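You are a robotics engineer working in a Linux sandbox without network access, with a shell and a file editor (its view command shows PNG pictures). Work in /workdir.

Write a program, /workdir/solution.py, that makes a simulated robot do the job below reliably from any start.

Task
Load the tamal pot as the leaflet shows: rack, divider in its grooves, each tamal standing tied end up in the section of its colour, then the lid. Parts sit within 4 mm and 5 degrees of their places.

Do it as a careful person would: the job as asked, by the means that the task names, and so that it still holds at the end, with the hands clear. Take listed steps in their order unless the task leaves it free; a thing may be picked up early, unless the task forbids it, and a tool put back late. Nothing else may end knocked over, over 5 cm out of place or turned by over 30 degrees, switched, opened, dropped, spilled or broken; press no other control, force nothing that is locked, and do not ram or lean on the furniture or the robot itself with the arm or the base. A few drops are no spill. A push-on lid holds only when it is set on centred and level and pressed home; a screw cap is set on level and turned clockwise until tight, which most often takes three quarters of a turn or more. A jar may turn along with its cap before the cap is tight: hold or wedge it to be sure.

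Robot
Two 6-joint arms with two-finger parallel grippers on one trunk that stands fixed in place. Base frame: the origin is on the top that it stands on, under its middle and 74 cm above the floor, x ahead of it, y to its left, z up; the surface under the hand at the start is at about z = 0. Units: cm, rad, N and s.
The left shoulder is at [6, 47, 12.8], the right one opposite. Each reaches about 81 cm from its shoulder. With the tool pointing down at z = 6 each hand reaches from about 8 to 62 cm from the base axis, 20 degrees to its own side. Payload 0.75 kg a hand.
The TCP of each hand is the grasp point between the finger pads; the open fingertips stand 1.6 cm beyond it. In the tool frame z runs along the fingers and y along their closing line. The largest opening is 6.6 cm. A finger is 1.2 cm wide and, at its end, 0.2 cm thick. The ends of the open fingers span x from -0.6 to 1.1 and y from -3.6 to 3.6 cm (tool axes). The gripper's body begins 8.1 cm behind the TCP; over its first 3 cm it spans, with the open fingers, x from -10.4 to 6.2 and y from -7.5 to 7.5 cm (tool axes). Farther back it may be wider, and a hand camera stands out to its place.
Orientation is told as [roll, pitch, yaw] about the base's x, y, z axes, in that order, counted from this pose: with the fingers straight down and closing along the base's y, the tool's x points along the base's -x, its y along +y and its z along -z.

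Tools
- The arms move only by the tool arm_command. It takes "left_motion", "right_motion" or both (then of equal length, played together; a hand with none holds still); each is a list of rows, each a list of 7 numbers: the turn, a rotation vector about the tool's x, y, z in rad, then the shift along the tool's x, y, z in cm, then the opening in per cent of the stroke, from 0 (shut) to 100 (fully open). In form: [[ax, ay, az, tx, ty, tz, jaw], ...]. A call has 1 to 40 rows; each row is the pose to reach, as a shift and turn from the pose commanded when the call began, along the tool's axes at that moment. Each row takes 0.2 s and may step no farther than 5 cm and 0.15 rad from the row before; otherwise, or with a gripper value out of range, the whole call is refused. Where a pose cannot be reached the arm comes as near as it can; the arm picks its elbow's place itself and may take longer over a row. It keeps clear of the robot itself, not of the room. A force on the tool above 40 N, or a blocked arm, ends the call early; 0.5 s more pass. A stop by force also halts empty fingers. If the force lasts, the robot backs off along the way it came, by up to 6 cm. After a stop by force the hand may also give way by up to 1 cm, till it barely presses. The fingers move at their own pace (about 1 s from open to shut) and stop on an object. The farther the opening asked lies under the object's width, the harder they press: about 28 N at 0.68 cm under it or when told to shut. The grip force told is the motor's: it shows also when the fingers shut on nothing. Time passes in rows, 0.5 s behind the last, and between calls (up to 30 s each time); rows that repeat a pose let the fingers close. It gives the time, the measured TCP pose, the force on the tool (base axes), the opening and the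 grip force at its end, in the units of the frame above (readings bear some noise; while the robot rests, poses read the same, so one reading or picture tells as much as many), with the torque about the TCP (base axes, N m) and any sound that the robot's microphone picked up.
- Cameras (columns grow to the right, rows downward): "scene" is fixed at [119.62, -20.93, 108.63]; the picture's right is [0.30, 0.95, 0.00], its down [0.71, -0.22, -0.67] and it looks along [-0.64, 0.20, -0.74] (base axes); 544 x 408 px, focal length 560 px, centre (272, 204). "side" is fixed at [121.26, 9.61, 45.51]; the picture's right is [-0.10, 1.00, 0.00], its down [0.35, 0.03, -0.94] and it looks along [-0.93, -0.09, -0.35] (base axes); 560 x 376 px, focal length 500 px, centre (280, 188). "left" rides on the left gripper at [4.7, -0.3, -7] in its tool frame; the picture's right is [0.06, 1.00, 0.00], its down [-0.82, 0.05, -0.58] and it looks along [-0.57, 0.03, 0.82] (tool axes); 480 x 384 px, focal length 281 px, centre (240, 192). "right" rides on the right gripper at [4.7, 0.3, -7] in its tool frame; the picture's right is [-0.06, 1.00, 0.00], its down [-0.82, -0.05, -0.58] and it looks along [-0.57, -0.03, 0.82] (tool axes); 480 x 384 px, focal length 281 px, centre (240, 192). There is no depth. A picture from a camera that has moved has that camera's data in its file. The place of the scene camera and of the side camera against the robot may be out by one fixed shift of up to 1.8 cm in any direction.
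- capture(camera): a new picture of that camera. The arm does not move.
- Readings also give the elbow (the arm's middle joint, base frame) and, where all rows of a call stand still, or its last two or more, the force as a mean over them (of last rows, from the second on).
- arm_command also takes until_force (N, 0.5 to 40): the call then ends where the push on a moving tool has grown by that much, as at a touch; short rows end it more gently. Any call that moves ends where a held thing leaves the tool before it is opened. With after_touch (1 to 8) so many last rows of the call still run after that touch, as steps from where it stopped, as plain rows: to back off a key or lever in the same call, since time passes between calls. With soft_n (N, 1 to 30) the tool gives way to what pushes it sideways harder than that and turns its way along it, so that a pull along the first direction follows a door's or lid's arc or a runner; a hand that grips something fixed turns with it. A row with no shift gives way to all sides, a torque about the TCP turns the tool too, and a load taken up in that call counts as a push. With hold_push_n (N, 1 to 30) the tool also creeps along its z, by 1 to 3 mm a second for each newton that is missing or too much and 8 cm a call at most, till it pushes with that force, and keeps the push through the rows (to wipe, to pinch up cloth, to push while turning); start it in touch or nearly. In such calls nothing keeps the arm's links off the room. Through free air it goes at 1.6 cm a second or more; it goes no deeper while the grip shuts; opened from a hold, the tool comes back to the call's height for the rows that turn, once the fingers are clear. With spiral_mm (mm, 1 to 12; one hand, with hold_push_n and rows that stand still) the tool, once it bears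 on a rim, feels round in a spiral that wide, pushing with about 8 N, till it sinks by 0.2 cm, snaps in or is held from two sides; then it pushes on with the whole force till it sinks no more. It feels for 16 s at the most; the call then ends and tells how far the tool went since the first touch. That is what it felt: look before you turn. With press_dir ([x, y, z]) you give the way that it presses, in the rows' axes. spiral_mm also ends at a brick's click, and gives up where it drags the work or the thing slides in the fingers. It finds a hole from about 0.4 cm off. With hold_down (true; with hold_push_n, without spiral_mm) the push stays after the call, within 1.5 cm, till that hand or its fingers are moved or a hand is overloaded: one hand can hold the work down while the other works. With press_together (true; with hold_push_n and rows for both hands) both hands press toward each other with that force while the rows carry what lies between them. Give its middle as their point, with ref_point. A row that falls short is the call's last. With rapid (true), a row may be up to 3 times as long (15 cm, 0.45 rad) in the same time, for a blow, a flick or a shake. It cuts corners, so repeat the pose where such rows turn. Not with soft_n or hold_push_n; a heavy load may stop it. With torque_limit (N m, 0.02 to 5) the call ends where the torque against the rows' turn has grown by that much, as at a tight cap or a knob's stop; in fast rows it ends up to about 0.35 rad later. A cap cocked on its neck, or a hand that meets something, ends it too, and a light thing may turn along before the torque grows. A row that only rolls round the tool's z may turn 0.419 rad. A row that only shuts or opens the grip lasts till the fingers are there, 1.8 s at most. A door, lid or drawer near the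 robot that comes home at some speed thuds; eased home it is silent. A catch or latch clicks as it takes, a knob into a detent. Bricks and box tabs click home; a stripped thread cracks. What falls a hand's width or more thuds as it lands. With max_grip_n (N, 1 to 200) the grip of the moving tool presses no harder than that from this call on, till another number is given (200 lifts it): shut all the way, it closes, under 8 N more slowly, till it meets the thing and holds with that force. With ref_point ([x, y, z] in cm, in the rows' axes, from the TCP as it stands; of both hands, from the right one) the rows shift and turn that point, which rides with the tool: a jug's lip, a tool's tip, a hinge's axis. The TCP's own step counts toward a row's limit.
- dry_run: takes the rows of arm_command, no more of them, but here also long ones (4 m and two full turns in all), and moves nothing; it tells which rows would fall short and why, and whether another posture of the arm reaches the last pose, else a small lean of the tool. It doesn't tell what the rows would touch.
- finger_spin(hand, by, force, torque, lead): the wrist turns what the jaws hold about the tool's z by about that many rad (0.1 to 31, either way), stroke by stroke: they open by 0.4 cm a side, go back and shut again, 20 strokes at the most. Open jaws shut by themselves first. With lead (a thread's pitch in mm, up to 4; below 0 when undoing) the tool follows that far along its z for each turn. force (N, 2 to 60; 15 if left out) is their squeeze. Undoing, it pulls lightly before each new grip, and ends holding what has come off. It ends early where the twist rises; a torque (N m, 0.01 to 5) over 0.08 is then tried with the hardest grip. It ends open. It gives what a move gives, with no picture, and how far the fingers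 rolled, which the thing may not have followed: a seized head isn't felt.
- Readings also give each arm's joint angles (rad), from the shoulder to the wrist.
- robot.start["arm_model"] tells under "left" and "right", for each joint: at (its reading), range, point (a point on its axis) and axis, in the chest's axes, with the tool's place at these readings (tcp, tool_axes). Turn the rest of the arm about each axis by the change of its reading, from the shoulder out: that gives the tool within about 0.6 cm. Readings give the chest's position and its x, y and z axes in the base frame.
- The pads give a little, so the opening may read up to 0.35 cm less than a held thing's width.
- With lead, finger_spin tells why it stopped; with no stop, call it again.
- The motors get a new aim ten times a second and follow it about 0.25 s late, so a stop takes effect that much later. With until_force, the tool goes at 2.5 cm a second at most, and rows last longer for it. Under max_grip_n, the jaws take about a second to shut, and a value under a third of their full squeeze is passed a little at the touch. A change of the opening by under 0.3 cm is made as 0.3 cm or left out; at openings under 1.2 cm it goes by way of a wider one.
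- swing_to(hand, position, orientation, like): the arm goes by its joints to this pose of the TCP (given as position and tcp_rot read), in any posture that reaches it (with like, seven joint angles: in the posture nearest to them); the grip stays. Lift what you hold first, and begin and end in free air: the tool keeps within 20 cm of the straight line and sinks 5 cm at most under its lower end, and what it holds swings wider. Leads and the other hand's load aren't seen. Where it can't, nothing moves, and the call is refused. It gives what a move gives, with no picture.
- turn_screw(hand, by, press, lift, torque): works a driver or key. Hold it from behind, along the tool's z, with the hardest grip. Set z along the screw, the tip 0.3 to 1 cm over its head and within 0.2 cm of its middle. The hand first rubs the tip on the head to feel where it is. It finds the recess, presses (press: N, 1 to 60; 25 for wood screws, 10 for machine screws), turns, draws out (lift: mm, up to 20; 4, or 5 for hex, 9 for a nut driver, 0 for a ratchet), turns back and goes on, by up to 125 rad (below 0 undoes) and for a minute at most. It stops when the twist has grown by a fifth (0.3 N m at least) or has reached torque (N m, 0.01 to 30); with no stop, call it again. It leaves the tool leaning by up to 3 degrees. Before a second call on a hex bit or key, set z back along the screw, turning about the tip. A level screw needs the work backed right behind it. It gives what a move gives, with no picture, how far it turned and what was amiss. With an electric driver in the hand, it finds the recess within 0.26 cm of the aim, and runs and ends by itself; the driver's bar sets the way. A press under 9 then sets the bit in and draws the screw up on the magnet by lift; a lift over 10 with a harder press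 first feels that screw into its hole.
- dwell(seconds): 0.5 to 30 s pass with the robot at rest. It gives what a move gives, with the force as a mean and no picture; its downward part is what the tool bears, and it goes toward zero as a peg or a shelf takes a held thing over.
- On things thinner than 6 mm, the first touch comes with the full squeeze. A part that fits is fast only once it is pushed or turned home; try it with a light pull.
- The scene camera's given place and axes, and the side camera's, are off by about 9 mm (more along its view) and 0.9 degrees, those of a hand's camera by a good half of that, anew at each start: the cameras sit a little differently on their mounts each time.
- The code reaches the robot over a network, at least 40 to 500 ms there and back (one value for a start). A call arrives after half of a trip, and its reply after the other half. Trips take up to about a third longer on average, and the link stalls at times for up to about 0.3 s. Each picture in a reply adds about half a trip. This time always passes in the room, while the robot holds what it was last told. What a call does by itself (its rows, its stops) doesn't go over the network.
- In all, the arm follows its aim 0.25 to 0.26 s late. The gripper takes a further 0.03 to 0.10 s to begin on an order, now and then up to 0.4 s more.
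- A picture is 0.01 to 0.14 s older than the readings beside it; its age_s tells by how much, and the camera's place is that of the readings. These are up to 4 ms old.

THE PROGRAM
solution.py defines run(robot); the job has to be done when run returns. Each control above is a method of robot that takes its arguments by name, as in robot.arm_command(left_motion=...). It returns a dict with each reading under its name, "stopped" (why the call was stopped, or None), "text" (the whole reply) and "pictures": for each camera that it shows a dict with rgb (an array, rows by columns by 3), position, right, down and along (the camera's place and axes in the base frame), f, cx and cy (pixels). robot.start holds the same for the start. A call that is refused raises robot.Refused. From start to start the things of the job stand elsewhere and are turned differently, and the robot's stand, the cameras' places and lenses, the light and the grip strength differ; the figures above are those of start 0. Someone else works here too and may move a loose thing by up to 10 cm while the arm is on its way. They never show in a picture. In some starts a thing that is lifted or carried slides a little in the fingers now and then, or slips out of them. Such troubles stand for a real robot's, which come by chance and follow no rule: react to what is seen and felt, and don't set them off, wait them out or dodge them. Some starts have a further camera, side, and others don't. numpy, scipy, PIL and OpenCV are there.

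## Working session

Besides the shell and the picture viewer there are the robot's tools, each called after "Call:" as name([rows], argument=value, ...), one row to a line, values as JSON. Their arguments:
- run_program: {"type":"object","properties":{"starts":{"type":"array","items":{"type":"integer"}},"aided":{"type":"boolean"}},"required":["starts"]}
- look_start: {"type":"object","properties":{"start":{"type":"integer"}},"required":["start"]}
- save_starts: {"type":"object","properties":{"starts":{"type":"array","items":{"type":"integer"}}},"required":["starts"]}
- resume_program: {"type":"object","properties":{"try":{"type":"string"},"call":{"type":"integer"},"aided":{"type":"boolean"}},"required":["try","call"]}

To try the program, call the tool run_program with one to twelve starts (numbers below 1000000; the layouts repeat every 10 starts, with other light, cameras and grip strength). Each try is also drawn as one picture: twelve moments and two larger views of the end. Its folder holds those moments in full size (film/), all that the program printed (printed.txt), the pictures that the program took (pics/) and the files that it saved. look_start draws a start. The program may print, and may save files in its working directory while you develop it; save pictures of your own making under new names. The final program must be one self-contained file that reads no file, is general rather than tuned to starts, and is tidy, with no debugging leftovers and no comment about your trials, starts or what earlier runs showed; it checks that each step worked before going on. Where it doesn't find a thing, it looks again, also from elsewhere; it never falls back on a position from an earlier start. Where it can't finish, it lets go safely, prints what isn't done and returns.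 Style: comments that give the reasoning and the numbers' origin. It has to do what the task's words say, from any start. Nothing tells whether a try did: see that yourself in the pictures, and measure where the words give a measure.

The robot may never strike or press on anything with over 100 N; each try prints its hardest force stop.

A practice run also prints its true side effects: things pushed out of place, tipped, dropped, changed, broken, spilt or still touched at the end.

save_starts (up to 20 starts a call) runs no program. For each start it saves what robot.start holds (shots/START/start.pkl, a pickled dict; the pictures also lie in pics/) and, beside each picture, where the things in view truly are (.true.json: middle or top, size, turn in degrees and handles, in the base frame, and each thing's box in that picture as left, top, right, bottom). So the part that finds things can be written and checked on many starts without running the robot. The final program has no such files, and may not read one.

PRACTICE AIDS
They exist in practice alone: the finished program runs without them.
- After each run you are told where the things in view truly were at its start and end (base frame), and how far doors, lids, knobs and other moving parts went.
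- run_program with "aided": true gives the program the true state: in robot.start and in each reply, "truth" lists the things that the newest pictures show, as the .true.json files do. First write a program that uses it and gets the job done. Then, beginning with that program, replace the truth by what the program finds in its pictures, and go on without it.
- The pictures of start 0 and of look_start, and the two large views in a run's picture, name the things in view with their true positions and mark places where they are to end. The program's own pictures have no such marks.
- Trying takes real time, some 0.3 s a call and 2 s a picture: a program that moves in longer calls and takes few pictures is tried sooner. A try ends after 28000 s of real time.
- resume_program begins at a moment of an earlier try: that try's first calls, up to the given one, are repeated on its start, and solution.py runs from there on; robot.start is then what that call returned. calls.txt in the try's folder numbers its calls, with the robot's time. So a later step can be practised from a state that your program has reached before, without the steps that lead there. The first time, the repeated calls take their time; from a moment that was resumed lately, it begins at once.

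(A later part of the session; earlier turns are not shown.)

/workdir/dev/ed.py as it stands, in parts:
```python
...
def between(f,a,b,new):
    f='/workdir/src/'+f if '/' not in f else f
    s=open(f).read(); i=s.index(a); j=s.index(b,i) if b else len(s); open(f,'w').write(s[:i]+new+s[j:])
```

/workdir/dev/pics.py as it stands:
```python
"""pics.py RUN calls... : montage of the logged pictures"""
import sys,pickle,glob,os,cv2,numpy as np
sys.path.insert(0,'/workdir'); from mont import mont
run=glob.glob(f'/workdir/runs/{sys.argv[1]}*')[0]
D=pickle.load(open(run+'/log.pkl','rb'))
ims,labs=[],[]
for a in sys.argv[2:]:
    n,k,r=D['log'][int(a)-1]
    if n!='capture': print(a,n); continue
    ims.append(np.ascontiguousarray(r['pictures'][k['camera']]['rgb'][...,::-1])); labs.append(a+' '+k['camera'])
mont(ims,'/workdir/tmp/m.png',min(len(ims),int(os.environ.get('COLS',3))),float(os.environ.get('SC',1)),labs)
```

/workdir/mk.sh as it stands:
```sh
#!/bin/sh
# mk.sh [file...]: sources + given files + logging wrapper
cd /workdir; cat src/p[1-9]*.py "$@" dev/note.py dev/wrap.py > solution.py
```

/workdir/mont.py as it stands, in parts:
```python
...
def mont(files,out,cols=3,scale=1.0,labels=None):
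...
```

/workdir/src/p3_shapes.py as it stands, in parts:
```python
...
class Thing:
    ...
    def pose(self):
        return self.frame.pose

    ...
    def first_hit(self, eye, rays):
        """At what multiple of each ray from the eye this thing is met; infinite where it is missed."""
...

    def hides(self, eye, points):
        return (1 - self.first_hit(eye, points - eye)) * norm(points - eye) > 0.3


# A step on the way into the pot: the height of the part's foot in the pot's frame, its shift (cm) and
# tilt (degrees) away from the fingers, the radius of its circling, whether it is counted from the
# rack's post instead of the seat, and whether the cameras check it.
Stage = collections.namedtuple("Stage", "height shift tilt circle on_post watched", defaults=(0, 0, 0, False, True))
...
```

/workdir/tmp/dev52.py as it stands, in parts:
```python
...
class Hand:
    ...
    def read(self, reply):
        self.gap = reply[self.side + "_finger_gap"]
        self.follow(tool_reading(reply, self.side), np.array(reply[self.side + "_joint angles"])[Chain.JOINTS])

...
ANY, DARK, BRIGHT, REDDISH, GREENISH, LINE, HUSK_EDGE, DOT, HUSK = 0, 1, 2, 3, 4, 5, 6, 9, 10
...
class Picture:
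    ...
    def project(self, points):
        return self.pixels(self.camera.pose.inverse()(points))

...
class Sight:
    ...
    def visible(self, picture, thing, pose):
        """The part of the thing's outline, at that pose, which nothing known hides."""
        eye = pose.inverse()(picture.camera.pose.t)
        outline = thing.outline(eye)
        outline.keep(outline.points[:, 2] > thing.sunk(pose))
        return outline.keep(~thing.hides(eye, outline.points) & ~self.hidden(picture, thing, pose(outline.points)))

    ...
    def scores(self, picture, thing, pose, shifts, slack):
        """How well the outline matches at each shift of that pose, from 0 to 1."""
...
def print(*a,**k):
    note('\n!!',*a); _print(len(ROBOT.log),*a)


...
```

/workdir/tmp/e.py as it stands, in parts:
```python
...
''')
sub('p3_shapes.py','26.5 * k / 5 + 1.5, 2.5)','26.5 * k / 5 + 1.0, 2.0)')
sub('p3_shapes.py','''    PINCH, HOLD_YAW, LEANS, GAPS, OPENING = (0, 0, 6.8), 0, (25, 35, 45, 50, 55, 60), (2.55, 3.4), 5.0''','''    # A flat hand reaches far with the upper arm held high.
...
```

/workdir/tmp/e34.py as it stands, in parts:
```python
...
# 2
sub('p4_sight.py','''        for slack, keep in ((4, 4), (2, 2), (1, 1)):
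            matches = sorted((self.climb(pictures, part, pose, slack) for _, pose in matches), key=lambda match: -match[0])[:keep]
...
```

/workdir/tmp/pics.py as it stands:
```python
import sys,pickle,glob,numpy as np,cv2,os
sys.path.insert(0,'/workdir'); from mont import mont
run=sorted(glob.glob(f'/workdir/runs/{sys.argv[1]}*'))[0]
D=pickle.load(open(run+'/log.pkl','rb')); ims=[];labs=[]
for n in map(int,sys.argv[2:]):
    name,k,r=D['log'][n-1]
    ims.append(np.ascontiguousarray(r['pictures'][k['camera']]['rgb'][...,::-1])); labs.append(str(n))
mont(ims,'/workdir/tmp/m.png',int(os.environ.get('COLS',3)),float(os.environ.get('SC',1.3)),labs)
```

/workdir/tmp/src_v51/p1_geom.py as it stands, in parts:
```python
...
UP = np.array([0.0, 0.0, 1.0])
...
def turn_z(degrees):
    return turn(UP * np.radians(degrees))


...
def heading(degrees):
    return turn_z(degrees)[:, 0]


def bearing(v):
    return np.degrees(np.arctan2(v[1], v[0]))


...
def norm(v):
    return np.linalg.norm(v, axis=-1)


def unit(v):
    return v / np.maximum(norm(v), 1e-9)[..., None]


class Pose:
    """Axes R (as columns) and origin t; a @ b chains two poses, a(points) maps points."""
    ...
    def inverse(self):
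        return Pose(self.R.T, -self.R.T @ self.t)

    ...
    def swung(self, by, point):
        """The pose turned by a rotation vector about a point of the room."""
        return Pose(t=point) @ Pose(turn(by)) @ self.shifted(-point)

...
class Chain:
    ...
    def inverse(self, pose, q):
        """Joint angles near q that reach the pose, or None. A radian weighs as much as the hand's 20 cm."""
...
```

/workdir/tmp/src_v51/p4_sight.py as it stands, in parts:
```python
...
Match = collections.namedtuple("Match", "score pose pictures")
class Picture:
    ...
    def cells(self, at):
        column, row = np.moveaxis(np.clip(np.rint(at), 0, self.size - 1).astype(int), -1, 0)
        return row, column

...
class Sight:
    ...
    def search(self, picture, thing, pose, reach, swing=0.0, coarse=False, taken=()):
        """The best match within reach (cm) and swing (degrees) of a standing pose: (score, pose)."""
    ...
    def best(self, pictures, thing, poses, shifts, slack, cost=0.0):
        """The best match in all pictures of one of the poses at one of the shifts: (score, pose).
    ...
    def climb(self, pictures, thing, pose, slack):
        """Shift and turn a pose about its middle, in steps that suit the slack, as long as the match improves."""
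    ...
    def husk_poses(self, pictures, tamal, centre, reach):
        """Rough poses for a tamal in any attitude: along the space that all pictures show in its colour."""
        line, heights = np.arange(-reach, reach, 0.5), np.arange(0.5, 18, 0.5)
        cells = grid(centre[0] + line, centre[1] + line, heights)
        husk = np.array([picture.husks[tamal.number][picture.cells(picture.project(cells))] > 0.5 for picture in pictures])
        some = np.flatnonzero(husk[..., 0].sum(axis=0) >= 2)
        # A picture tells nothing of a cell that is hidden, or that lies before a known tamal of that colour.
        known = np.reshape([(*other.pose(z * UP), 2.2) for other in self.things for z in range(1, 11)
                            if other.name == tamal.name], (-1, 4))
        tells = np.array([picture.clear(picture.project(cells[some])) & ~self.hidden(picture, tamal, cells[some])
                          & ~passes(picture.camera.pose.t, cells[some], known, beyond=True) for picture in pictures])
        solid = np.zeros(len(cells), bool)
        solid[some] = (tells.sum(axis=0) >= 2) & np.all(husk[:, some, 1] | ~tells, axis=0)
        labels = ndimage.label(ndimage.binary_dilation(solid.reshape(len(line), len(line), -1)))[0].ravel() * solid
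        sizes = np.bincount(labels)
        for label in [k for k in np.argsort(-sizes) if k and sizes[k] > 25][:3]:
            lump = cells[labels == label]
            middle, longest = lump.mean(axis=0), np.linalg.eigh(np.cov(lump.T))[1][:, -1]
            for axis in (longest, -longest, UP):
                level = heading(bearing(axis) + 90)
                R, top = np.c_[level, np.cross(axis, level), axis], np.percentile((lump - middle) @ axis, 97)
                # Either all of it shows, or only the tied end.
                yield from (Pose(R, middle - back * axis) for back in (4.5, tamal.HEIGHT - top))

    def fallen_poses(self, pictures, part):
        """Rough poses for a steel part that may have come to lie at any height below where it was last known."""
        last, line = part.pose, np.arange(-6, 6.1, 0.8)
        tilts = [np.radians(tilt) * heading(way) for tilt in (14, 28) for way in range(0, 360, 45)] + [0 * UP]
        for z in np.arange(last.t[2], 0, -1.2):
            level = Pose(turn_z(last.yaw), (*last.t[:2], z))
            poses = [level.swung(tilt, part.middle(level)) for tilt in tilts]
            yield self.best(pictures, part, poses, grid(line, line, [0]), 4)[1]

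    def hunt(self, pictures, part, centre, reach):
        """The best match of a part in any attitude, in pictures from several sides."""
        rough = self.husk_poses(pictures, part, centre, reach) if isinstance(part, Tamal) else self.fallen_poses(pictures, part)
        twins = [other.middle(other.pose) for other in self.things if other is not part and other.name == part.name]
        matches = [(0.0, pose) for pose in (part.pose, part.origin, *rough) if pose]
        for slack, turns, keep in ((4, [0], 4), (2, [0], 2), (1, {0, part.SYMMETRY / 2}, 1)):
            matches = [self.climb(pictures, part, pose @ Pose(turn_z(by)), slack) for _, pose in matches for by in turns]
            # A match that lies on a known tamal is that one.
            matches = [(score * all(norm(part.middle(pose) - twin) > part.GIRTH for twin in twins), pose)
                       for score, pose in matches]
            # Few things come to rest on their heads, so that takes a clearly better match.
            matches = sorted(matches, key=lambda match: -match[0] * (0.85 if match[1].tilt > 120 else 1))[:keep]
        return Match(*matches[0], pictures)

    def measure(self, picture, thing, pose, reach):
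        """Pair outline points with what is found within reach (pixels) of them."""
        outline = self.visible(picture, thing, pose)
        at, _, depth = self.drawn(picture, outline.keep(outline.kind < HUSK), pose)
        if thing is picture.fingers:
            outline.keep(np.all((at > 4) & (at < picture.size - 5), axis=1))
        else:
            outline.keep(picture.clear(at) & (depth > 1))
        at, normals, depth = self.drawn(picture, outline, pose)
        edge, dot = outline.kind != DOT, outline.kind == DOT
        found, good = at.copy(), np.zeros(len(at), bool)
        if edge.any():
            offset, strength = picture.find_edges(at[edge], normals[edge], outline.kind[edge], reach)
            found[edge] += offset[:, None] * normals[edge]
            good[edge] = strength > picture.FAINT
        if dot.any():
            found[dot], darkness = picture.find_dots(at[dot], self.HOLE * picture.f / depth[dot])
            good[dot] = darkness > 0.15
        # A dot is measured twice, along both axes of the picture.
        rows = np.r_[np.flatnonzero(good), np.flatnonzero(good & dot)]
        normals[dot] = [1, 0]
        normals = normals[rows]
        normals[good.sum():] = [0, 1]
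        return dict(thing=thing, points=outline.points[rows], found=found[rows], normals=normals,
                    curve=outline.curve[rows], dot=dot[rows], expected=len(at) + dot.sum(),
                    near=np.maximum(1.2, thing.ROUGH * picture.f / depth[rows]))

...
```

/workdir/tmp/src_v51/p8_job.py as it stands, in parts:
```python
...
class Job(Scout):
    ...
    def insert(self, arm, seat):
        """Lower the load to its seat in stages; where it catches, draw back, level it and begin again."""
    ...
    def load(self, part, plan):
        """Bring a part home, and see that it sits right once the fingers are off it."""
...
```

```bash
cd /workdir && sed -n '60,96p;193,282p' runs/051_start5/notes.txt | grep -E "^==|home|glance" | sed -E 's/\|glance [^|]*//g' | cut -c1-420; python3 - <<'E'
import pickle
D=pickle.load(open('runs/051_start5/log.pkl','rb'))
last=None
for i,(n,k,r) in enumerate(D['log']):
    if isinstance(r,dict) and r.get('truth') and n=='capture':
        g=[(tuple(t['centre']),t['tilt']) for t in r['truth'] if t['name']=='green tamal' and t['centre'][1]<3 and t['centre'][0]<35]
        if g and g!=last and i>130: print(i+1,g); last=g
E
```

```text
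148 |see d0.23 sc0.58  divider sh0.69 su0.7  |see d0.15 sc0.66  divider sh0.78 su1.1  |home [0.05 0.06 2.93] tilt [0.17 0.01] yaw 180.0
149 
== green tamal risk 5.1 left yaw -134 lean 30 seat 180 [23.58 20.1   1.19]
175 |see d0.23 sc0.44  green tamal sh0.81 su0.9  |see d0.24 sc0.63  green tamal sh0.87 su2.0  |home [4.52 3.32 3.14] tilt [-0.26  0.28] yaw -179.7
176 
== green tamal risk 4.7 left yaw 46 lean 30 seat 0 [ 4.81 18.71  1.2 ]
193 
390 
== green tamal risk 7.9 left yaw -107 lean 35 seat 180 [46.14  6.33  1.4 ]
413 |see d0.23 sc0.39  green tamal sh0.64 su1.4  |see d0.23 sc0.47  green tamal sh0.65 su0.7  |home [3.81 0.11 3.15] tilt [-0.06 -0.57] yaw 179.0
414 
== red tamal risk 5.6 left yaw -136 lean 35 seat 120 [18.24 15.31  1.22]
439 |see d0.23 sc0.63  red tamal sh0.74 su1.0  |see d0.23 sc0.64  red tamal sh0.83 su1.7  |home [0.33 5.79 3.15] tilt [0.29 0.71] yaw 119.9
440 
== red tamal risk 4.8 left yaw -134 lean 35 seat 120 [14.67 28.66  1.21]
462 |see d0.23 sc0.64  red tamal sh0.72 su0.7  |see d0.22 sc0.63  red tamal sh0.84 su1.2  |home [-2.03  3.38  3.11] tilt [-0.19  0.26] yaw 119.8
463 
== red tamal risk 5.2 left yaw -134 lean 30 seat 120 [13.38 10.16  1.21]
488 |see d0.23 sc0.64  red tamal sh0.65 su1.3  |see d0.22 sc0.61  red tamal sh0.86 su1.4  |home [-5.34  2.38  3.13] tilt [-0.29 -0.33] yaw 120.3
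489 
== pink tamal risk 4.1 left yaw -134 lean 20 seat -120 [19.   24.41  1.2 ]
510 |see d0.23 sc0.60  pink tamal sh0.69 su1.0  |see d0.21 sc0.59  pink tamal sh0.88 su2.0  |home [-1.95 -3.39  3.2 ] tilt [0.66 0.19] yaw -120.5
511 
== pink tamal risk 4.4 left yaw -134 lean 20 seat -120 [ 9.71 23.66  1.19]
540 |see d0.23 sc0.42  pink tamal sh0.79 su0.9  |see d0.21 sc0.44  pink tamal sh0.85 su0.8  |home [-5.13 -2.39  3.11] tilt [-0.11  0.03] yaw -120.7
541 
== pink tamal risk 4.9 left yaw -134 lean 15 seat 60 [ 9.12 14.47  1.22]
566 |see d0.23 sc0.39  pink tamal sh0.69 su0.7  |see d0.22 sc0.42  pink tamal sh0.79 su1.6  |home [ 0.73 -5.72  3.14] tilt [-0.17  0.63] yaw 60.1
567 
573 
== lid risk 1.5 right yaw 30 lean 45 seat 134 [ 63.54 -16.11   1.19]
163 [((26.9, -6.7, 20.7), 2)]
174 [((27.0, -6.7, 9.4), 0)]
193 [((27.9, -7.8, 9.5), 13), ((25.6, -5.0, 8.8), 43)]
209 [((27.2, -7.1, 8.9), 1), ((24.8, -4.7, 8.8), 40)]
218 [((27.2, -7.2, 9.2), 0), ((24.4, -4.6, 8.9), 38)]
233 [((27.3, -6.9, 9.3), 4), ((24.4, -4.6, 8.9), 38)]
241 [((27.0, -7.3, 9.2), 0), ((23.2, -5.5, 19.4), 20)]
242 [((27.0, -7.3, 9.2), 0), ((23.2, -5.4, 19.4), 20)]
245 [((27.0, -7.3, 9.2), 0)]
281 [((27.0, -7.3, 9.2), 0), ((22.1, -1.8, 21.4), 1)]
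288 [((27.0, -7.3, 9.2), 0), ((22.3, -2.4, 9.4), 0)]
307 [((25.5, -5.2, 8.9), 39), ((27.3, -7.5, 9.2), 0), ((22.3, -2.3, 9.4), 0)]
329 [((26.6, -3.5, 9.4), 0), ((27.3, -7.5, 9.2), 0), ((22.3, -2.3, 9.4), 0)]
363 [((26.7, -3.5, 20.5), 4), ((27.3, -7.5, 9.2), 0), ((22.3, -2.3, 9.4), 0)]
364 [((26.6, -3.6, 20.6), 4), ((27.3, -7.5, 9.2), 0), ((22.3, -2.3, 9.4), 0)]
366 [((27.3, -7.5, 9.2), 0), ((22.3, -2.3, 9.4), 0)]
403 [((24.6, -4.1, 20.9), 1), ((27.3, -7.5, 9.2), 0), ((22.3, -2.3, 9.4), 0)]
412 [((25.0, -4.0, 9.4), 0), ((27.3, -7.5, 9.2), 0), ((22.3, -2.3, 9.4), 0)]
565 [((25.0, -4.1, 9.4), 0), ((27.3, -7.5, 9.2), 0), ((22.3, -2.3, 9.4), 0)]
```

```bash
cd /workdir && python3 - <<'E'
import sys; sys.path.insert(0,'dev'); from ed import *
sub('p3_shapes.py','''    def hides(self, eye, points):
        return (1 - self.first_hit(eye, points - eye)) * norm(points - eye) > 0.3
''','''    def hides(self, eye, points):
        return (1 - self.first_hit(eye, points - eye)) * norm(points - eye) > 0.3

    def buries(self, points):
        """Whether any of the points lies inside it or under it."""
        return any(np.any((norm(points[:, :2]) < radius) & (points[:, 2] > 0) & (points[:, 2] < z)) for radius, z in self.DISCS)
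''')
between('p4_sight.py','''            lump = cells[labels == label]
''','''    def fallen_poses''','''            lump = cells[labels == label]
            middle, longest = long_axis(lump)
            for axis in (longest, -longest, UP):
                # Either all of it shows, or only the tied end.
                top = np.percentile((lump - middle) @ axis, 97)
                yield from (pointing(axis, middle - back * axis) for back in (4.5, tamal.HEIGHT - top))
            # Views from nearly one side draw the lump out toward them; a lying tamal is then one of its layers.
            for z in np.arange(lump[:, 2].min() + 1, lump[:, 2].max(), 3):
                middle, longest = long_axis(lump[np.abs(lump[:, 2] - z) < 1.1])
                yield from (pointing(axis, middle - 4.5 * axis) for axis in (longest, -longest))

''')
between('p4_sight.py','''    def hunt(self''','''    def measure''','''    def possible(self, part, pose):
        """Whether that pose is clear of the known things. A match that lies on a known tamal is that one."""
        core = pose(np.outer((0.1, 0.5, 0.9), part.HEIGHT * UP))
        return not any(other.buries(other.pose.inverse()(core)) and isinstance(part, Tamal)
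                       or other.name == part.name and norm(core[1] - other.middle(other.pose)) < part.GIRTH
                       for other in self.things if other is not part)

    def hunt(self, pictures, part, centre, reach):
        """The best match of a part in any attitude, in pictures from several sides."""
        rough = self.husk_poses(pictures, part, centre, reach) if isinstance(part, Tamal) else self.fallen_poses(pictures, part)
        matches = [(0.0, pose) for pose in (part.pose, part.origin, *rough) if pose]
        for slack, turns, keep in ((4, [0], 4), (2, [0], 2), (1, {0, part.SYMMETRY / 2}, 1)):
            matches = [self.climb(pictures, part, pose @ Pose(turn_z(by)), slack) for _, pose in matches for by in turns]
            matches = [(score * self.possible(part, pose), pose) for score, pose in matches]
            # Few things come to rest on their heads, so that takes a clearly better match.
            matches = sorted(matches, key=lambda match: -match[0] * (0.85 if match[1].tilt > 120 else 1))[:keep]
        return Match(*matches[0], pictures)

''')
E
cat src/p1_geom.py | sed -n 1,110p; cat tmp/c1.log tmp/c2.log; ls tmp/hunts | wc -l
```

```text
import collections
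import contextlib
import functools
import itertools

import cv2
import numpy as np
from scipy import ndimage
from scipy.spatial.transform import Rotation

UP = np.array([0.0, 0.0, 1.0])
FINGERS_DOWN = np.diag([-1.0, 1.0, -1.0])   # the tool's axes at roll, pitch and yaw 0
BOARD = 1.2                                 # height of the work board's top


class Failed(Exception):
    """A step did not work; it may be begun anew."""


class Missing(Exception):
    """A thing has been looked for everywhere in vain."""


# ---------------------------------------------------------------- geometry

def turn(v):
    """Rotation matrix of a rotation vector."""
    return cv2.Rodrigues(np.asarray(v, float))[0]


def turn_z(degrees):
    return turn(UP * np.radians(degrees))


def turn_vector(R):
    return Rotation.from_matrix(R).as_rotvec()


def heading(degrees):
    return turn_z(degrees)[:, 0]


def bearing(v):
    return np.degrees(np.arctan2(v[1], v[0]))


def wrap(degrees, period=360.0):
    return (degrees + period / 2) % period - period / 2


def norm(v):
    return np.linalg.norm(v, axis=-1)


def unit(v):
    return v / np.maximum(norm(v), 1e-9)[..., None]


class Pose:
    """Axes R (as columns) and origin t; a @ b chains two poses, a(points) maps points."""

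    def __init__(self, R=np.eye(3), t=(0, 0, 0)):
        self.R, self.t = np.array(R, float), np.array(t, float)

    def __matmul__(self, other):
        return Pose(self.R @ other.R, self(other.t))

    def __call__(self, points):
        return np.asarray(points, float) @ self.R.T + self.t

    def inverse(self):
        return Pose(self.R.T, -self.R.T @ self.t)

    def shifted(self, by):
        return Pose(self.R, self.t + by)

    def swung(self, by, point):
        """The pose turned by a rotation vector about a point of the room."""
        return Pose(t=point) @ Pose(turn(by)) @ self.shifted(-point)

    def toward(self, other, part):
        """The pose that part of the way to another."""
        return Pose(self.R @ turn(turn_vector(self.R.T @ other.R) * part), self.t + (other.t - self.t) * part)

    @property
    def yaw(self):
        return bearing(self.R[:, 0])

    @property
    def tilt(self):
        return np.degrees(np.arccos(np.clip(self.R[2, 2], -1, 1)))


def grid(*lines):
    """All points with one coordinate from each line."""
    return np.stack(np.meshgrid(*lines, indexing="ij"), axis=-1).reshape(-1, len(lines)).astype(float)


def passes(eye, points, balls, beyond=False):
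    """Which sight lines to the points, or on beyond them, meet one of the balls (x, y, z, radius)."""
    along = unit(points - eye) @ (balls[:, :3] - eye).T
    meets = (norm(balls[:, :3] - eye) ** 2 - along ** 2 < balls[:, 3] ** 2) & (along > 0)
    return np.any(meets & (beyond | (along < norm(points - eye)[:, None])), axis=1)


def nearest_rotation(M):
    u, _, vt = np.linalg.svd(M)
    return u @ vt


0
```

```bash
cd /workdir && python3 - <<'E'
import sys; sys.path.insert(0,'dev'); from ed import *
sub('p4_sight.py','other.buries(other.pose.inverse()(core)) and isinstance(part, Tamal)\n','other.buries(other.pose.inverse()(core))\n')
sub('p1_geom.py','''def grid(*lines):''','''def pointing(axis, origin):
    """A pose with that z axis and a level x axis."""
    level = heading(bearing(axis) + 90)
    return Pose(np.c_[level, np.cross(axis, level), axis], origin)


def long_axis(points):
    """The middle of a cloud of points, and the way in which it spreads most."""
    middle = points.mean(axis=0)
    return middle, np.linalg.eigh((points - middle).T @ (points - middle))[1][:, -1]


def grid(*lines):''')
E
cat > dev/hunts.py <<'E'
"""hunts.py SRC [pattern]: runs the hunt of that source on the collected cases and compares with the truth"""
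import sys,pickle,glob,io,time,numpy as np
np.set_printoptions(precision=1,suppress=True)
src=sys.argv[1]; G={}; exec(compile(open(src).read().split('# ---- development wrapper')[0],src,'exec'),G); G['ECHO']=False
class U(pickle.Unpickler):
    def persistent_load(s,k): return None if k=='ROBOT' else G[k]
for f in sorted(glob.glob('/workdir/tmp/hunts/%s*.pkl'%(sys.argv[2] if len(sys.argv)>2 else ''))):
    job,pics,part,centre,reach,truth=U(open(f,'rb')).load()
    t=time.process_time(); m=job.sight.hunt(pics,part,centre,reach); t=time.process_time()-t
    mid=m.pose(5.2*G['UP']) if 'tamal' in part.name else part.middle(m.pose)
    known=[o.pose(5.2*G['UP']) for o in job.things if o.name==part.name and o is not part]
    c=[x for x in truth if part.name in x['name']]
    c=[x for x in c if all(np.linalg.norm(np.array(x['centre'])-k)>1.2 for k in known)]
    b=min(c,key=lambda x:np.linalg.norm(x['centre']-mid),default=None)
    print(f.split('/')[-1][:-4],part.name[:5],'sc%.2f'%m.score,mid,'tilt %.0f'%m.pose.tilt,'|',*(('err %.1f'%np.linalg.norm(b['centre']-mid),'dtilt %.0f'%(m.pose.tilt-b['tilt']),b['centre'],b['tilt']) if b else ('no truth',)),'%.0fs'%t,flush=True)
E
./mk.sh; cp solution.py tmp/dev52.py; sleep 420; cat tmp/c1.log tmp/c2.log; ls tmp/hunts | wc -l
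```

```text
051_start9 done 200
15
```

```bash
cd /workdir && sleep 500; cat tmp/c1.log tmp/c2.log; ls tmp/hunts | wc -l
```

```text
051_start9 done 200
051_start2 done 710
051_start6 done 385
051_start5 done 633
43
```

```bash
cd /workdir && export OPENBLAS_NUM_THREADS=1; sleep 100; cat tmp/c1.log; python3 dev/hunts.py runs/051_start9/solution.py > tmp/h_old.txt 2>&1 & python3 dev/hunts.py tmp/dev52.py > tmp/h_new.txt 2>&1; wait; paste -d'\n' tmp/h_old.txt tmp/h_new.txt | cut -c4-130
```

```text
051_start9 done 200
051_start2 done 710
051_start14 done 671
Still running in the background as job /tmp/bash_jobs.1000/c41186eab3b7 (pid 2951).
```

```bash
cd /workdir && python3 - <<'E'
o=open('tmp/h_old.txt').read().strip().split('\n'); n=open('tmp/h_new.txt').read().strip().split('\n')
import re
print(len(o),len(n))
for a,b in zip(o,n):
    f=lambda s:(re.search(r'sc([\d.]+)',s).group(1),*(re.search(r'err ([\d.]+) dtilt (-?\d+)',s).groups() if 'err' in s else ('-','-')),s.split()[-1])
    print(a.split()[0][9:],a.split()[1],f(a),f(b),b.split('dtilt')[-1][3:] if 'dtilt' in b else '')
E
```

```text
43 43
14_0184 green ('0.49', '-', '-', '10s') ('0.49', '-', '-', '19s') 
14_0192 green ('0.35', '-', '-', '13s') ('0.35', '-', '-', '16s') 
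14_0200 green ('0.49', '-', '-', '13s') ('0.49', '-', '-', '19s') 
14_0208 green ('0.50', '-', '-', '10s') ('0.50', '-', '-', '19s') 
14_0231 green ('0.47', '-', '-', '11s') ('0.47', '-', '-', '20s') 
14_0239 green ('0.50', '-', '-', '9s') ('0.50', '-', '-', '23s') 
14_0247 green ('0.49', '-', '-', '12s') ('0.49', '-', '-', '24s') 
14_0255 green ('0.49', '-', '-', '11s') ('0.49', '-', '-', '20s') 
14_0292 green ('0.73', '-', '-', '12s') ('0.72', '-', '-', '14s') 
14_0331 green ('0.60', '-', '-', '9s') ('0.60', '-', '-', '16s') 
14_0382 red ('0.53', '0.5', '-15', '14s') ('0.70', '0.6', '2', '21s') [32.6, 3.5, 13.7] 80 21s
14_0415 red ('0.72', '0.8', '2', '18s') ('0.72', '0.8', '2', '16s') [45.8, 3.5, 2.5] 91 16s
14_0450 red ('0.75', '1.0', '3', '21s') ('0.75', '1.0', '3', '22s') [46.5, 4.6, 2.5] 91 22s
14_0486 red ('0.71', '0.8', '0', '16s') ('0.71', '0.8', '0', '20s') [45.9, 4.5, 6.4] 0 20s
2_0170 green ('0.57', '2.7', '139', '15s') ('0.44', '4.0', '81', '27s')  [21.8, -1.4, 9.4] 19 27s
2_0179 green ('0.59', '2.6', '141', '14s') ('0.44', '0.7', '0', '21s') [21.8, -1.4, 9.4] 19 21s
2_0212 green ('0.60', '2.6', '139', '10s') ('0.44', '4.9', '78', '15s')  [21.8, -1.4, 9.4] 19 15s
2_0220 green ('0.60', '21.9', '-17', '14s') ('0.60', '21.9', '-17', '22s') 7 [21.8, -1.4, 9.4] 19 22s
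2_0254 green ('0.61', '2.8', '126', '8s') ('0.48', '3.5', '73', '19s')  [22.1, -1.3, 9.2] 27 19s
2_0290 green ('0.69', '0.2', '-1', '8s') ('0.69', '0.3', '-1', '15s')  [42.8, -20.5, 2.6] 91 15s
2_0325 green ('0.58', '0.5', '1', '8s') ('0.56', '0.5', '0', '15s') [39.2, -13.9, 6.4] 0 15s
2_0468 green ('0.59', '-', '-', '6s') ('0.59', '-', '-', '16s') 
2_0493 green ('0.58', '-', '-', '8s') ('0.58', '-', '-', '19s') 
2_0608 pink ('0.63', '-', '-', '24s') ('0.63', '-', '-', '35s') 
5_0202 green ('0.56', '0.6', '-0', '11s') ('0.56', '0.6', '-0', '26s')  [25.6, -5.0, 8.8] 43 26s
5_0226 green ('0.55', '0.6', '2', '9s') ('0.55', '0.6', '2', '21s') [24.4, -4.6, 8.9] 38 21s
5_0263 green ('0.59', '1.1', '3', '9s') ('0.59', '1.1', '3', '19s') [42.9, -18.3, 6.4] 0 19s
5_0316 green ('0.58', '-', '-', '11s') ('0.58', '-', '-', '22s') 
5_0337 green ('0.54', '-', '-', '10s') ('0.54', '-', '-', '20s') 
5_0353 green ('0.56', '-', '-', '8s') ('0.56', '-', '-', '19s') 
5_0387 green ('0.63', '-', '-', '13s') ('0.63', '-', '-', '17s') 
6_0211 green ('0.58', '1.7', '-17', '24s') ('0.59', '0.3', '5', '31s') [27.3, 4.2, 5.5] 91 31s
6_0220 green ('0.59', '1.7', '-17', '16s') ('0.59', '1.7', '-17', '31s') 7 [27.3, 4.2, 5.5] 91 31s
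6_0245 green ('0.61', '7.9', '-2', '15s') ('0.61', '7.9', '1', '12s') [27.3, 4.2, 5.5] 91 12s
6_0253 green ('0.58', '1.7', '-17', '21s') ('0.58', '1.7', '-17', '19s') 7 [27.3, 4.2, 5.5] 91 19s
6_0287 green ('0.56', '1.7', '-17', '26s') ('0.57', '1.7', '-17', '25s') 7 [27.3, 4.2, 5.5] 91 25s
6_0322 green ('0.64', '0.2', '2', '11s') ('0.64', '0.3', '4', '11s') [37.3, -18.5, 5.1] 91 11s
6_0361 green ('0.71', '0.2', '-1', '11s') ('0.71', '0.2', '-1', '12s')  [52.1, -5.9, 6.4] 180 12s
6_0383 green ('0.71', '0.3', '-1', '9s') ('0.71', '0.3', '-1', '16s')  [52.1, -5.9, 6.4] 180 16s
9_0155 green ('0.56', '-', '-', '11s') ('0.73', '-', '-', '17s') 
9_0172 green ('0.57', '-', '-', '14s') ('0.72', '-', '-', '13s') 
9_0189 green ('0.57', '-', '-', '12s') ('0.74', '-', '-', '18s') 
9_0198 green ('0.56', '-', '-', '13s') ('0.73', '-', '-', '14s') 
```

```bash
cd /workdir && export OPENBLAS_NUM_THREADS=1 && COLS=4 SC=1.0 python3 tmp/pics.py 051_start2 164 166 168 170 248 250 252 254
```

```text
(no output)
```

View /workdir/tmp/m.png

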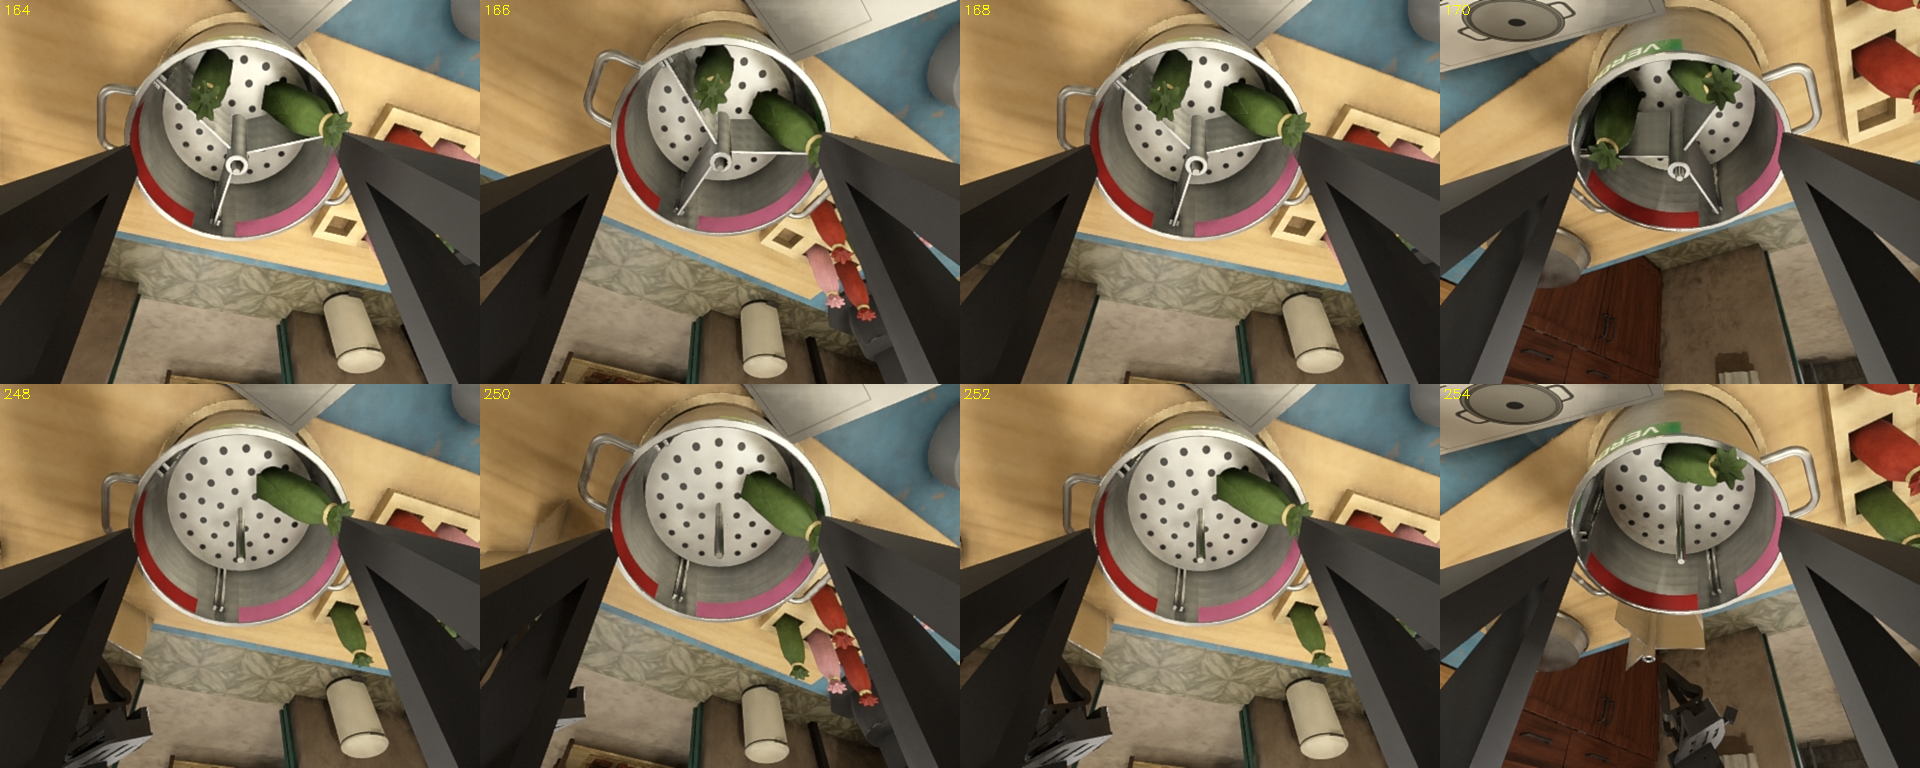

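```bash
cd /workdir && cat > tmp/h1.py <<'E'
import sys,pickle,glob,io,time,numpy as np,cv2
sys.path.insert(0,'/workdir'); from mont import mont
np.set_printoptions(precision=2,suppress=True)
src='/workdir/tmp/dev52.py'; G={}; exec(compile(open(src).read().split('# ---- development wrapper')[0],src,'exec'),G); G['ECHO']=False
globals().update({k:v for k,v in G.items() if not k.startswith('__')})
class U(pickle.Unpickler):
    def persistent_load(s,k): return None if k=='ROBOT' else G[k]
job,pics,part,centre,reach,truth=U(open(glob.glob('/workdir/tmp/hunts/*'+sys.argv[1]+'.pkl')[0],'rb')).load()
S=job.sight
print('cams',[p.camera.pose.t for p in pics],'pot',job.pot.pose.t)
res=[]
for pose in S.husk_poses(pics,part,centre,reach):
    a=S.climb(pics,part,pose,4); b=S.climb(pics,part,a[1],2); c=S.climb(pics,part,b[1],1)
    print(pose(5.2*UP),pose.R[:,2],'-> %.2f %.2f %.2f'%(a[0],b[0],c[0]),c[1](5.2*UP),c[1].R[:,2],S.possible(part,c[1])); res.append(c)
if len(sys.argv)>2:
    mid=np.array(eval(sys.argv[2])); tl=np.radians(float(sys.argv[3])); res=[]
    for w in range(0,360,45):
        ax=np.sin(tl)*heading(w)+np.cos(tl)*UP; p=pointing(ax,mid-5.2*ax)
        for sl in (4,2,1): sc,p=S.climb(pics,part,p,sl)
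        res.append((sc,p)); print('truth',w,'%.2f'%sc,p(5.2*UP),p.R[:,2])
sc,p=max(res,key=lambda r:r[0]); ims=[]
for pic in pics:
    im=cv2.resize(np.ascontiguousarray(pic.data['rgb'][...,::-1]),None,fx=3,fy=3,interpolation=cv2.INTER_CUBIC)
    o=S.visible(pic,part,p); at=pic.project(p(o.points))
    for a,k in zip(at,o.kind): cv2.circle(im,tuple(int(v) for v in (a+.5)*3),2,(0,0,255) if k<HUSK else (255,255,0),-1)
    c=((pic.project(p(5*UP)[None])[0])*3).astype(int); x=max(c[0]-230,0); y=max(c[1]-230,0)
    ims.append(cv2.copyMakeBorder(im,0,460,0,460,0)[y:y+460,x:x+460]); print('%.2f'%S.scores(pic,part,p,np.zeros((1,3)),1)[0],end=' ')
mont(ims,'/workdir/tmp/m.png',4,1.0,['']*len(ims))
E
OPENBLAS_NUM_THREADS=1 python3 tmp/h1.py start2_0254 '[22.1,-1.3,9.2]' 27
```

```text
Traceback (most recent call last):
  File "/workdir/tmp/h1.py", line 10, in <module>
    print('cams',[p.camera.pose.t for p in pics],'pot',job.pot.pose.t)
    ~~~~~^^^^^^^^^^^^^^^^^^^^^^^^^^^^^^^^^^^^^^^^^^^^^^^^^^^^^^^^^^^^^
  File "/workdir/tmp/dev52.py", line 2323, in print
    note('\n!!',*a); _print(len(ROBOT.log),*a)
    ~~~~^^^^^^^^^^^
  File "/workdir/tmp/dev52.py", line 2318, in note
    n=len(ROBOT.log)
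          ^^^^^
NameError: name 'ROBOT' is not defined
```

View /workdir/tmp/m.png

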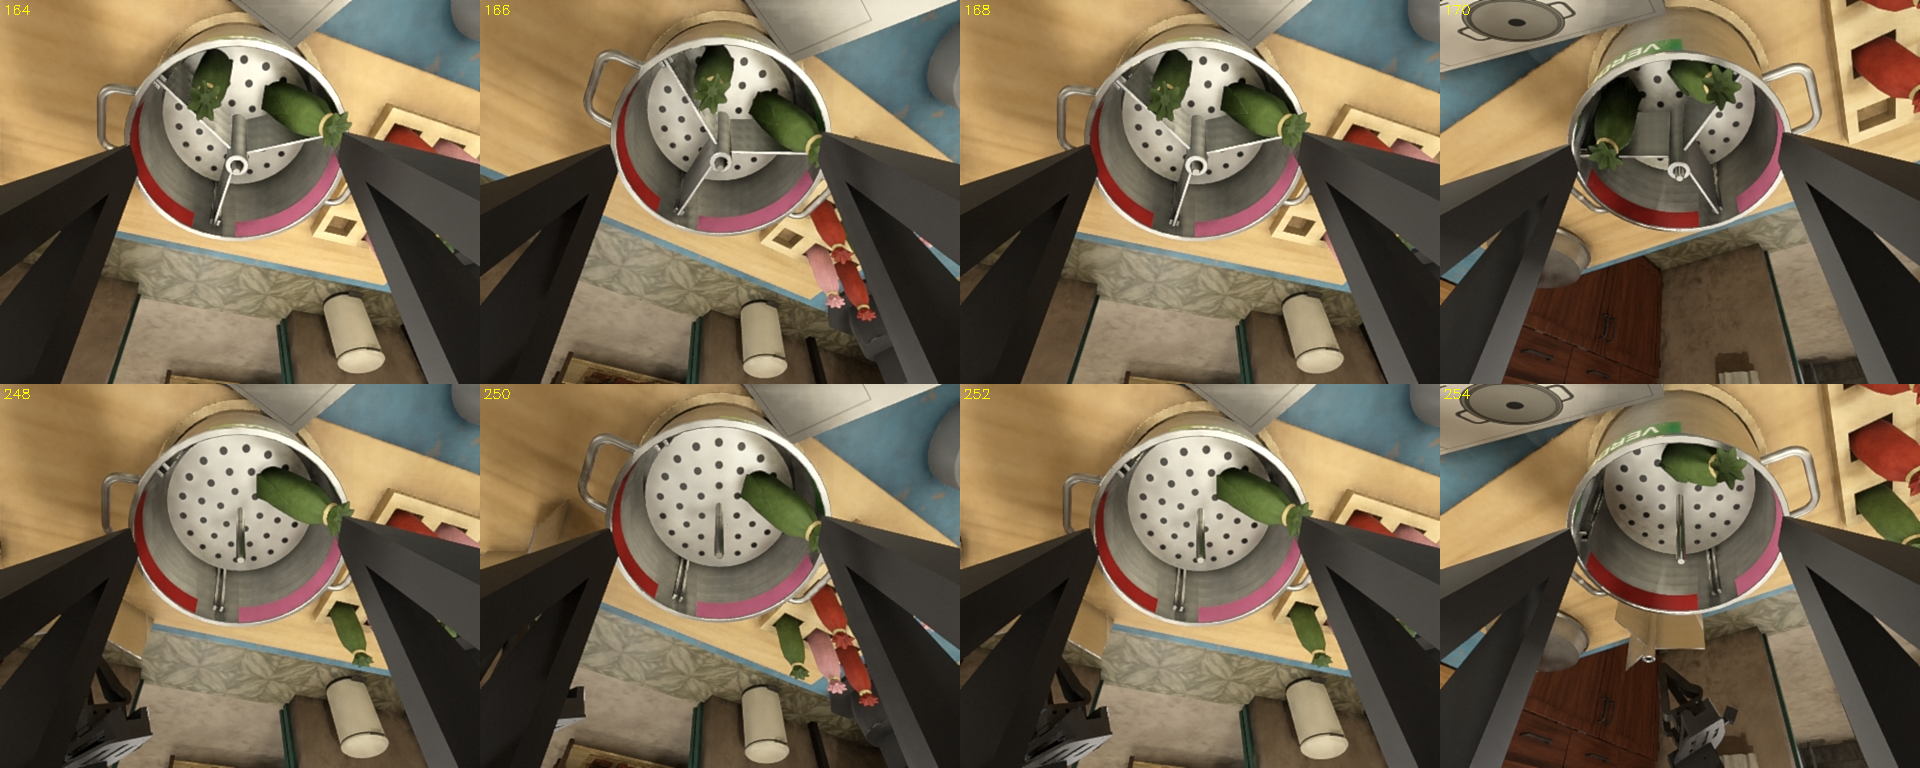

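```bash
cd /workdir && sed -i "s/if not k.startswith('__')})/if not k.startswith('__') and k!='print'})/" tmp/h1.py && OPENBLAS_NUM_THREADS=1 python3 tmp/h1.py start2_0254 '[22.1,-1.3,9.2]' 27
```

```text
cams [array([ 22.55, -10.82,  32.69]), array([ 25.29, -11.66,  32.61]), array([ 22.53, -10.87,  32.89]), array([13.87, -4.96, 30.56])] pot [28.4  -0.85  1.11]
[22.16 -0.41  8.32] [-0.09 -0.3   0.95] -> 0.50 0.43 0.36 [21.56  0.19  9.22] [-0.09 -0.3   0.95] True
[22.07 -0.7   9.25] [-0.09 -0.3   0.95] -> 0.50 0.46 0.44 [22.37 -1.75 11.5 ] [-0.08 -0.26  0.96] True
[22.29  0.01  6.99] [ 0.09  0.3  -0.95] -> 0.66 0.65 0.59 [23.37 -1.72  7.15] [ 0.33 -0.18 -0.93] False
[22.27 -0.06  7.21] [ 0.09  0.3  -0.95] -> 0.67 0.65 0.60 [23.36 -1.64  6.92] [ 0.37 -0.2  -0.91] False
[22.22 -0.2   8.36] [0. 0. 1.] -> 0.58 0.52 0.48 [21.87 -1.1  11.05] [-0.38  0.    0.93] True
[22.22 -0.2   9.1 ] [0. 0. 1.] -> 0.58 0.52 0.48 [21.87 -1.1  11.04] [-0.38 -0.    0.93] True
[20.67  2.1   1.77] [-0.41 -0.91  0.02] -> 0.20 0.21 0.21 [21.73  2.27  2.  ] [-0.31 -0.8   0.51] False
[21.24  3.38  1.75] [ 0.41  0.91 -0.02] -> 0.33 0.17 0.11 [25.48  2.74 -0.26] [ 0.66  0.65 -0.38] True
[22.37  0.93  4.65] [-0.53  0.84 -0.05] -> 0.57 0.53 0.48 [21.77  1.08  6.59] [-0.52  0.83 -0.18] True
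[23.12 -0.25  4.73] [ 0.53 -0.84  0.05] -> 0.51 0.47 0.37 [23.12 -0.25  4.75] [ 0.52 -0.83  0.18] True
[22.1   0.33  7.44] [-0.51  0.86 -0.01] -> 0.55 0.51 0.46 [21.64  0.92  6.99] [-0.62  0.78 -0.01] True
[22.82 -0.87  7.45] [ 0.51 -0.86  0.01] -> 0.50 0.46 0.39 [23.12 -0.86  6.29] [ 0.5  -0.83  0.26] True
[21.58 -0.17 10.4 ] [-0.41  0.91 -0.02] -> 0.55 0.52 0.45 [21.56  0.71  7.67] [-0.55  0.81 -0.19] True
[22.16 -1.45 10.43] [ 0.41 -0.91  0.02] -> 0.48 0.44 0.38 [22.79 -0.83  7.14] [ 0.6  -0.8   0.11] True
[21.43 -1.99 13.4 ] [ 0.27 -0.96  0.13] -> 0.43 0.42 0.39 [22.82 -1.07  7.85] [ 0.57 -0.81  0.12] True
[21.05 -0.66 13.23] [-0.27  0.96 -0.13] -> 0.56 0.51 0.47 [21.76  0.97  6.92] [-0.54  0.83 -0.16] True
truth 0 0.48 [22.13 -0.99 10.41] [-0.38  0.04  0.93]
truth 45 0.41 [22.   -0.45  9.96] [-0.35 -0.    0.94]
truth 90 0.50 [22.19 -0.75  9.35] [-0.4   0.13  0.91]
truth 135 0.52 [21.92  0.08  8.27] [-0.54  0.49  0.69]
truth 180 0.51 [22.26 -0.98  9.95] [-0.37  0.13  0.92]
truth 225 0.37 [22.1  -0.93 10.11] [-0.34  0.13  0.93]
truth 270 0.48 [23.91 -1.75  5.6 ] [ 0.09 -0.45  0.89]
truth 315 0.48 [22.37 -1.04  9.49] [ 0.15 -0.57  0.81]
0.65 0.59 0.66 0.18 
```

View /workdir/tmp/m.png

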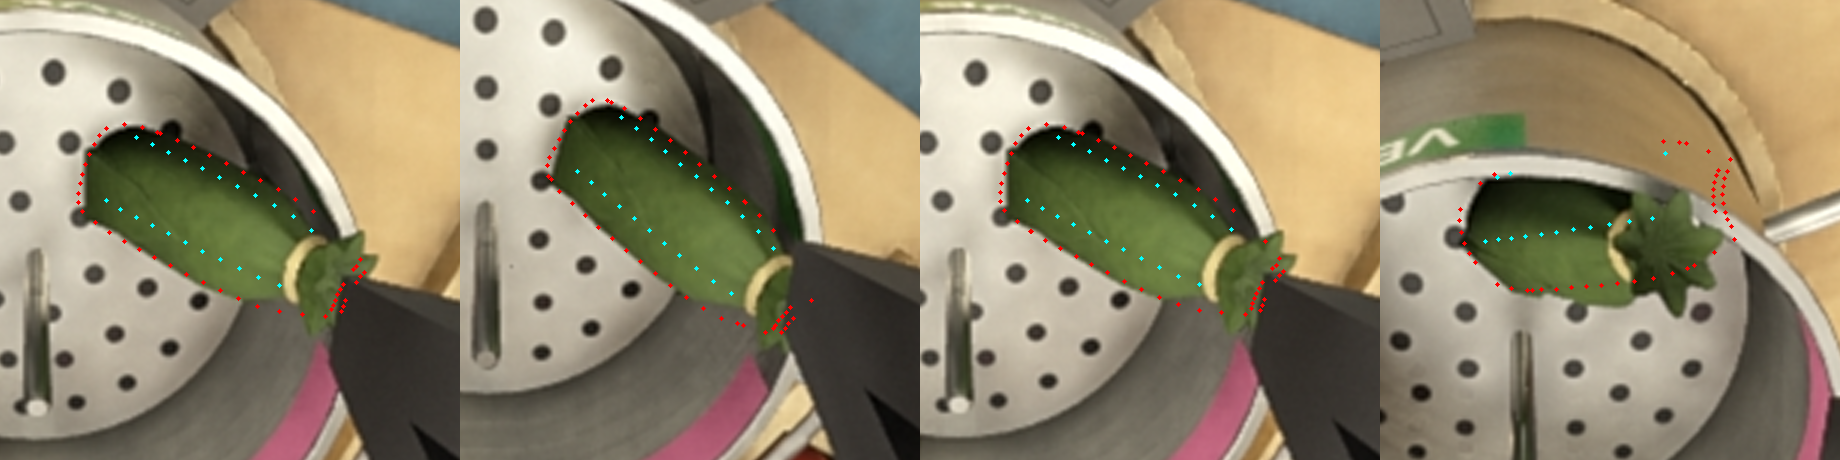

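```bash
cd /workdir && cat > tmp/h2.py <<'E'
exec(open('/workdir/tmp/h1.py').read().split("res=[]")[0])
rng=np.random.default_rng(0)
mid=np.array(eval(sys.argv[2])); ax=unit(np.array(eval(sys.argv[3]))); res=[]
for roll in (0,45,90,135):
    p=pointing(ax,mid-5.2*ax)@Pose(turn_z(roll))
    for sl in (2,1,1): sc,p=S.climb(pics,part,p,sl)
    for it in range(25):
        poses=[p]+[p.swung(rng.normal(size=3)*0.04,p(rng.uniform(0,10)*UP)) for _ in range(6)]
        sc,p=S.best(pics,part,poses,np.vstack([np.zeros((1,3)),rng.normal(size=(100,3))*[.12,.12,.3]]),1)
    res.append((sc,p)); print('truth',roll,'%.2f'%sc,p(5.2*UP),p.R[:,2],[round(S.scores(pic,part,p,np.zeros((1,3)),1)[0],2) for pic in pics])
exec("sc,p=max"+open('/workdir/tmp/h1.py').read().split("sc,p=max")[1])
E
OPENBLAS_NUM_THREADS=1 python3 tmp/h2.py start2_0254 '[22.3,-1.1,9.2]' '[-0.42,0.17,0.89]'
```

```text
cams [array([ 22.55, -10.82,  32.69]), array([ 25.29, -11.66,  32.61]), array([ 22.53, -10.87,  32.89]), array([13.87, -4.96, 30.56])] pot [28.4  -0.85  1.11]
truth 0 0.52 [22.34 -0.85  9.28] [-0.41  0.19  0.89] [np.float64(0.54), np.float64(0.56), np.float64(0.54), np.float64(0.44)]
truth 45 0.53 [22.36 -1.    9.46] [-0.41  0.23  0.88] [np.float64(0.52), np.float64(0.56), np.float64(0.52), np.float64(0.52)]
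truth 90 0.51 [22.29 -0.82  9.24] [-0.42  0.18  0.89] [np.float64(0.54), np.float64(0.54), np.float64(0.54), np.float64(0.44)]
truth 135 0.54 [22.34 -0.92  9.36] [-0.42  0.19  0.89] [np.float64(0.56), np.float64(0.56), np.float64(0.56), np.float64(0.43)]
0.56 0.56 0.56 0.43 
```

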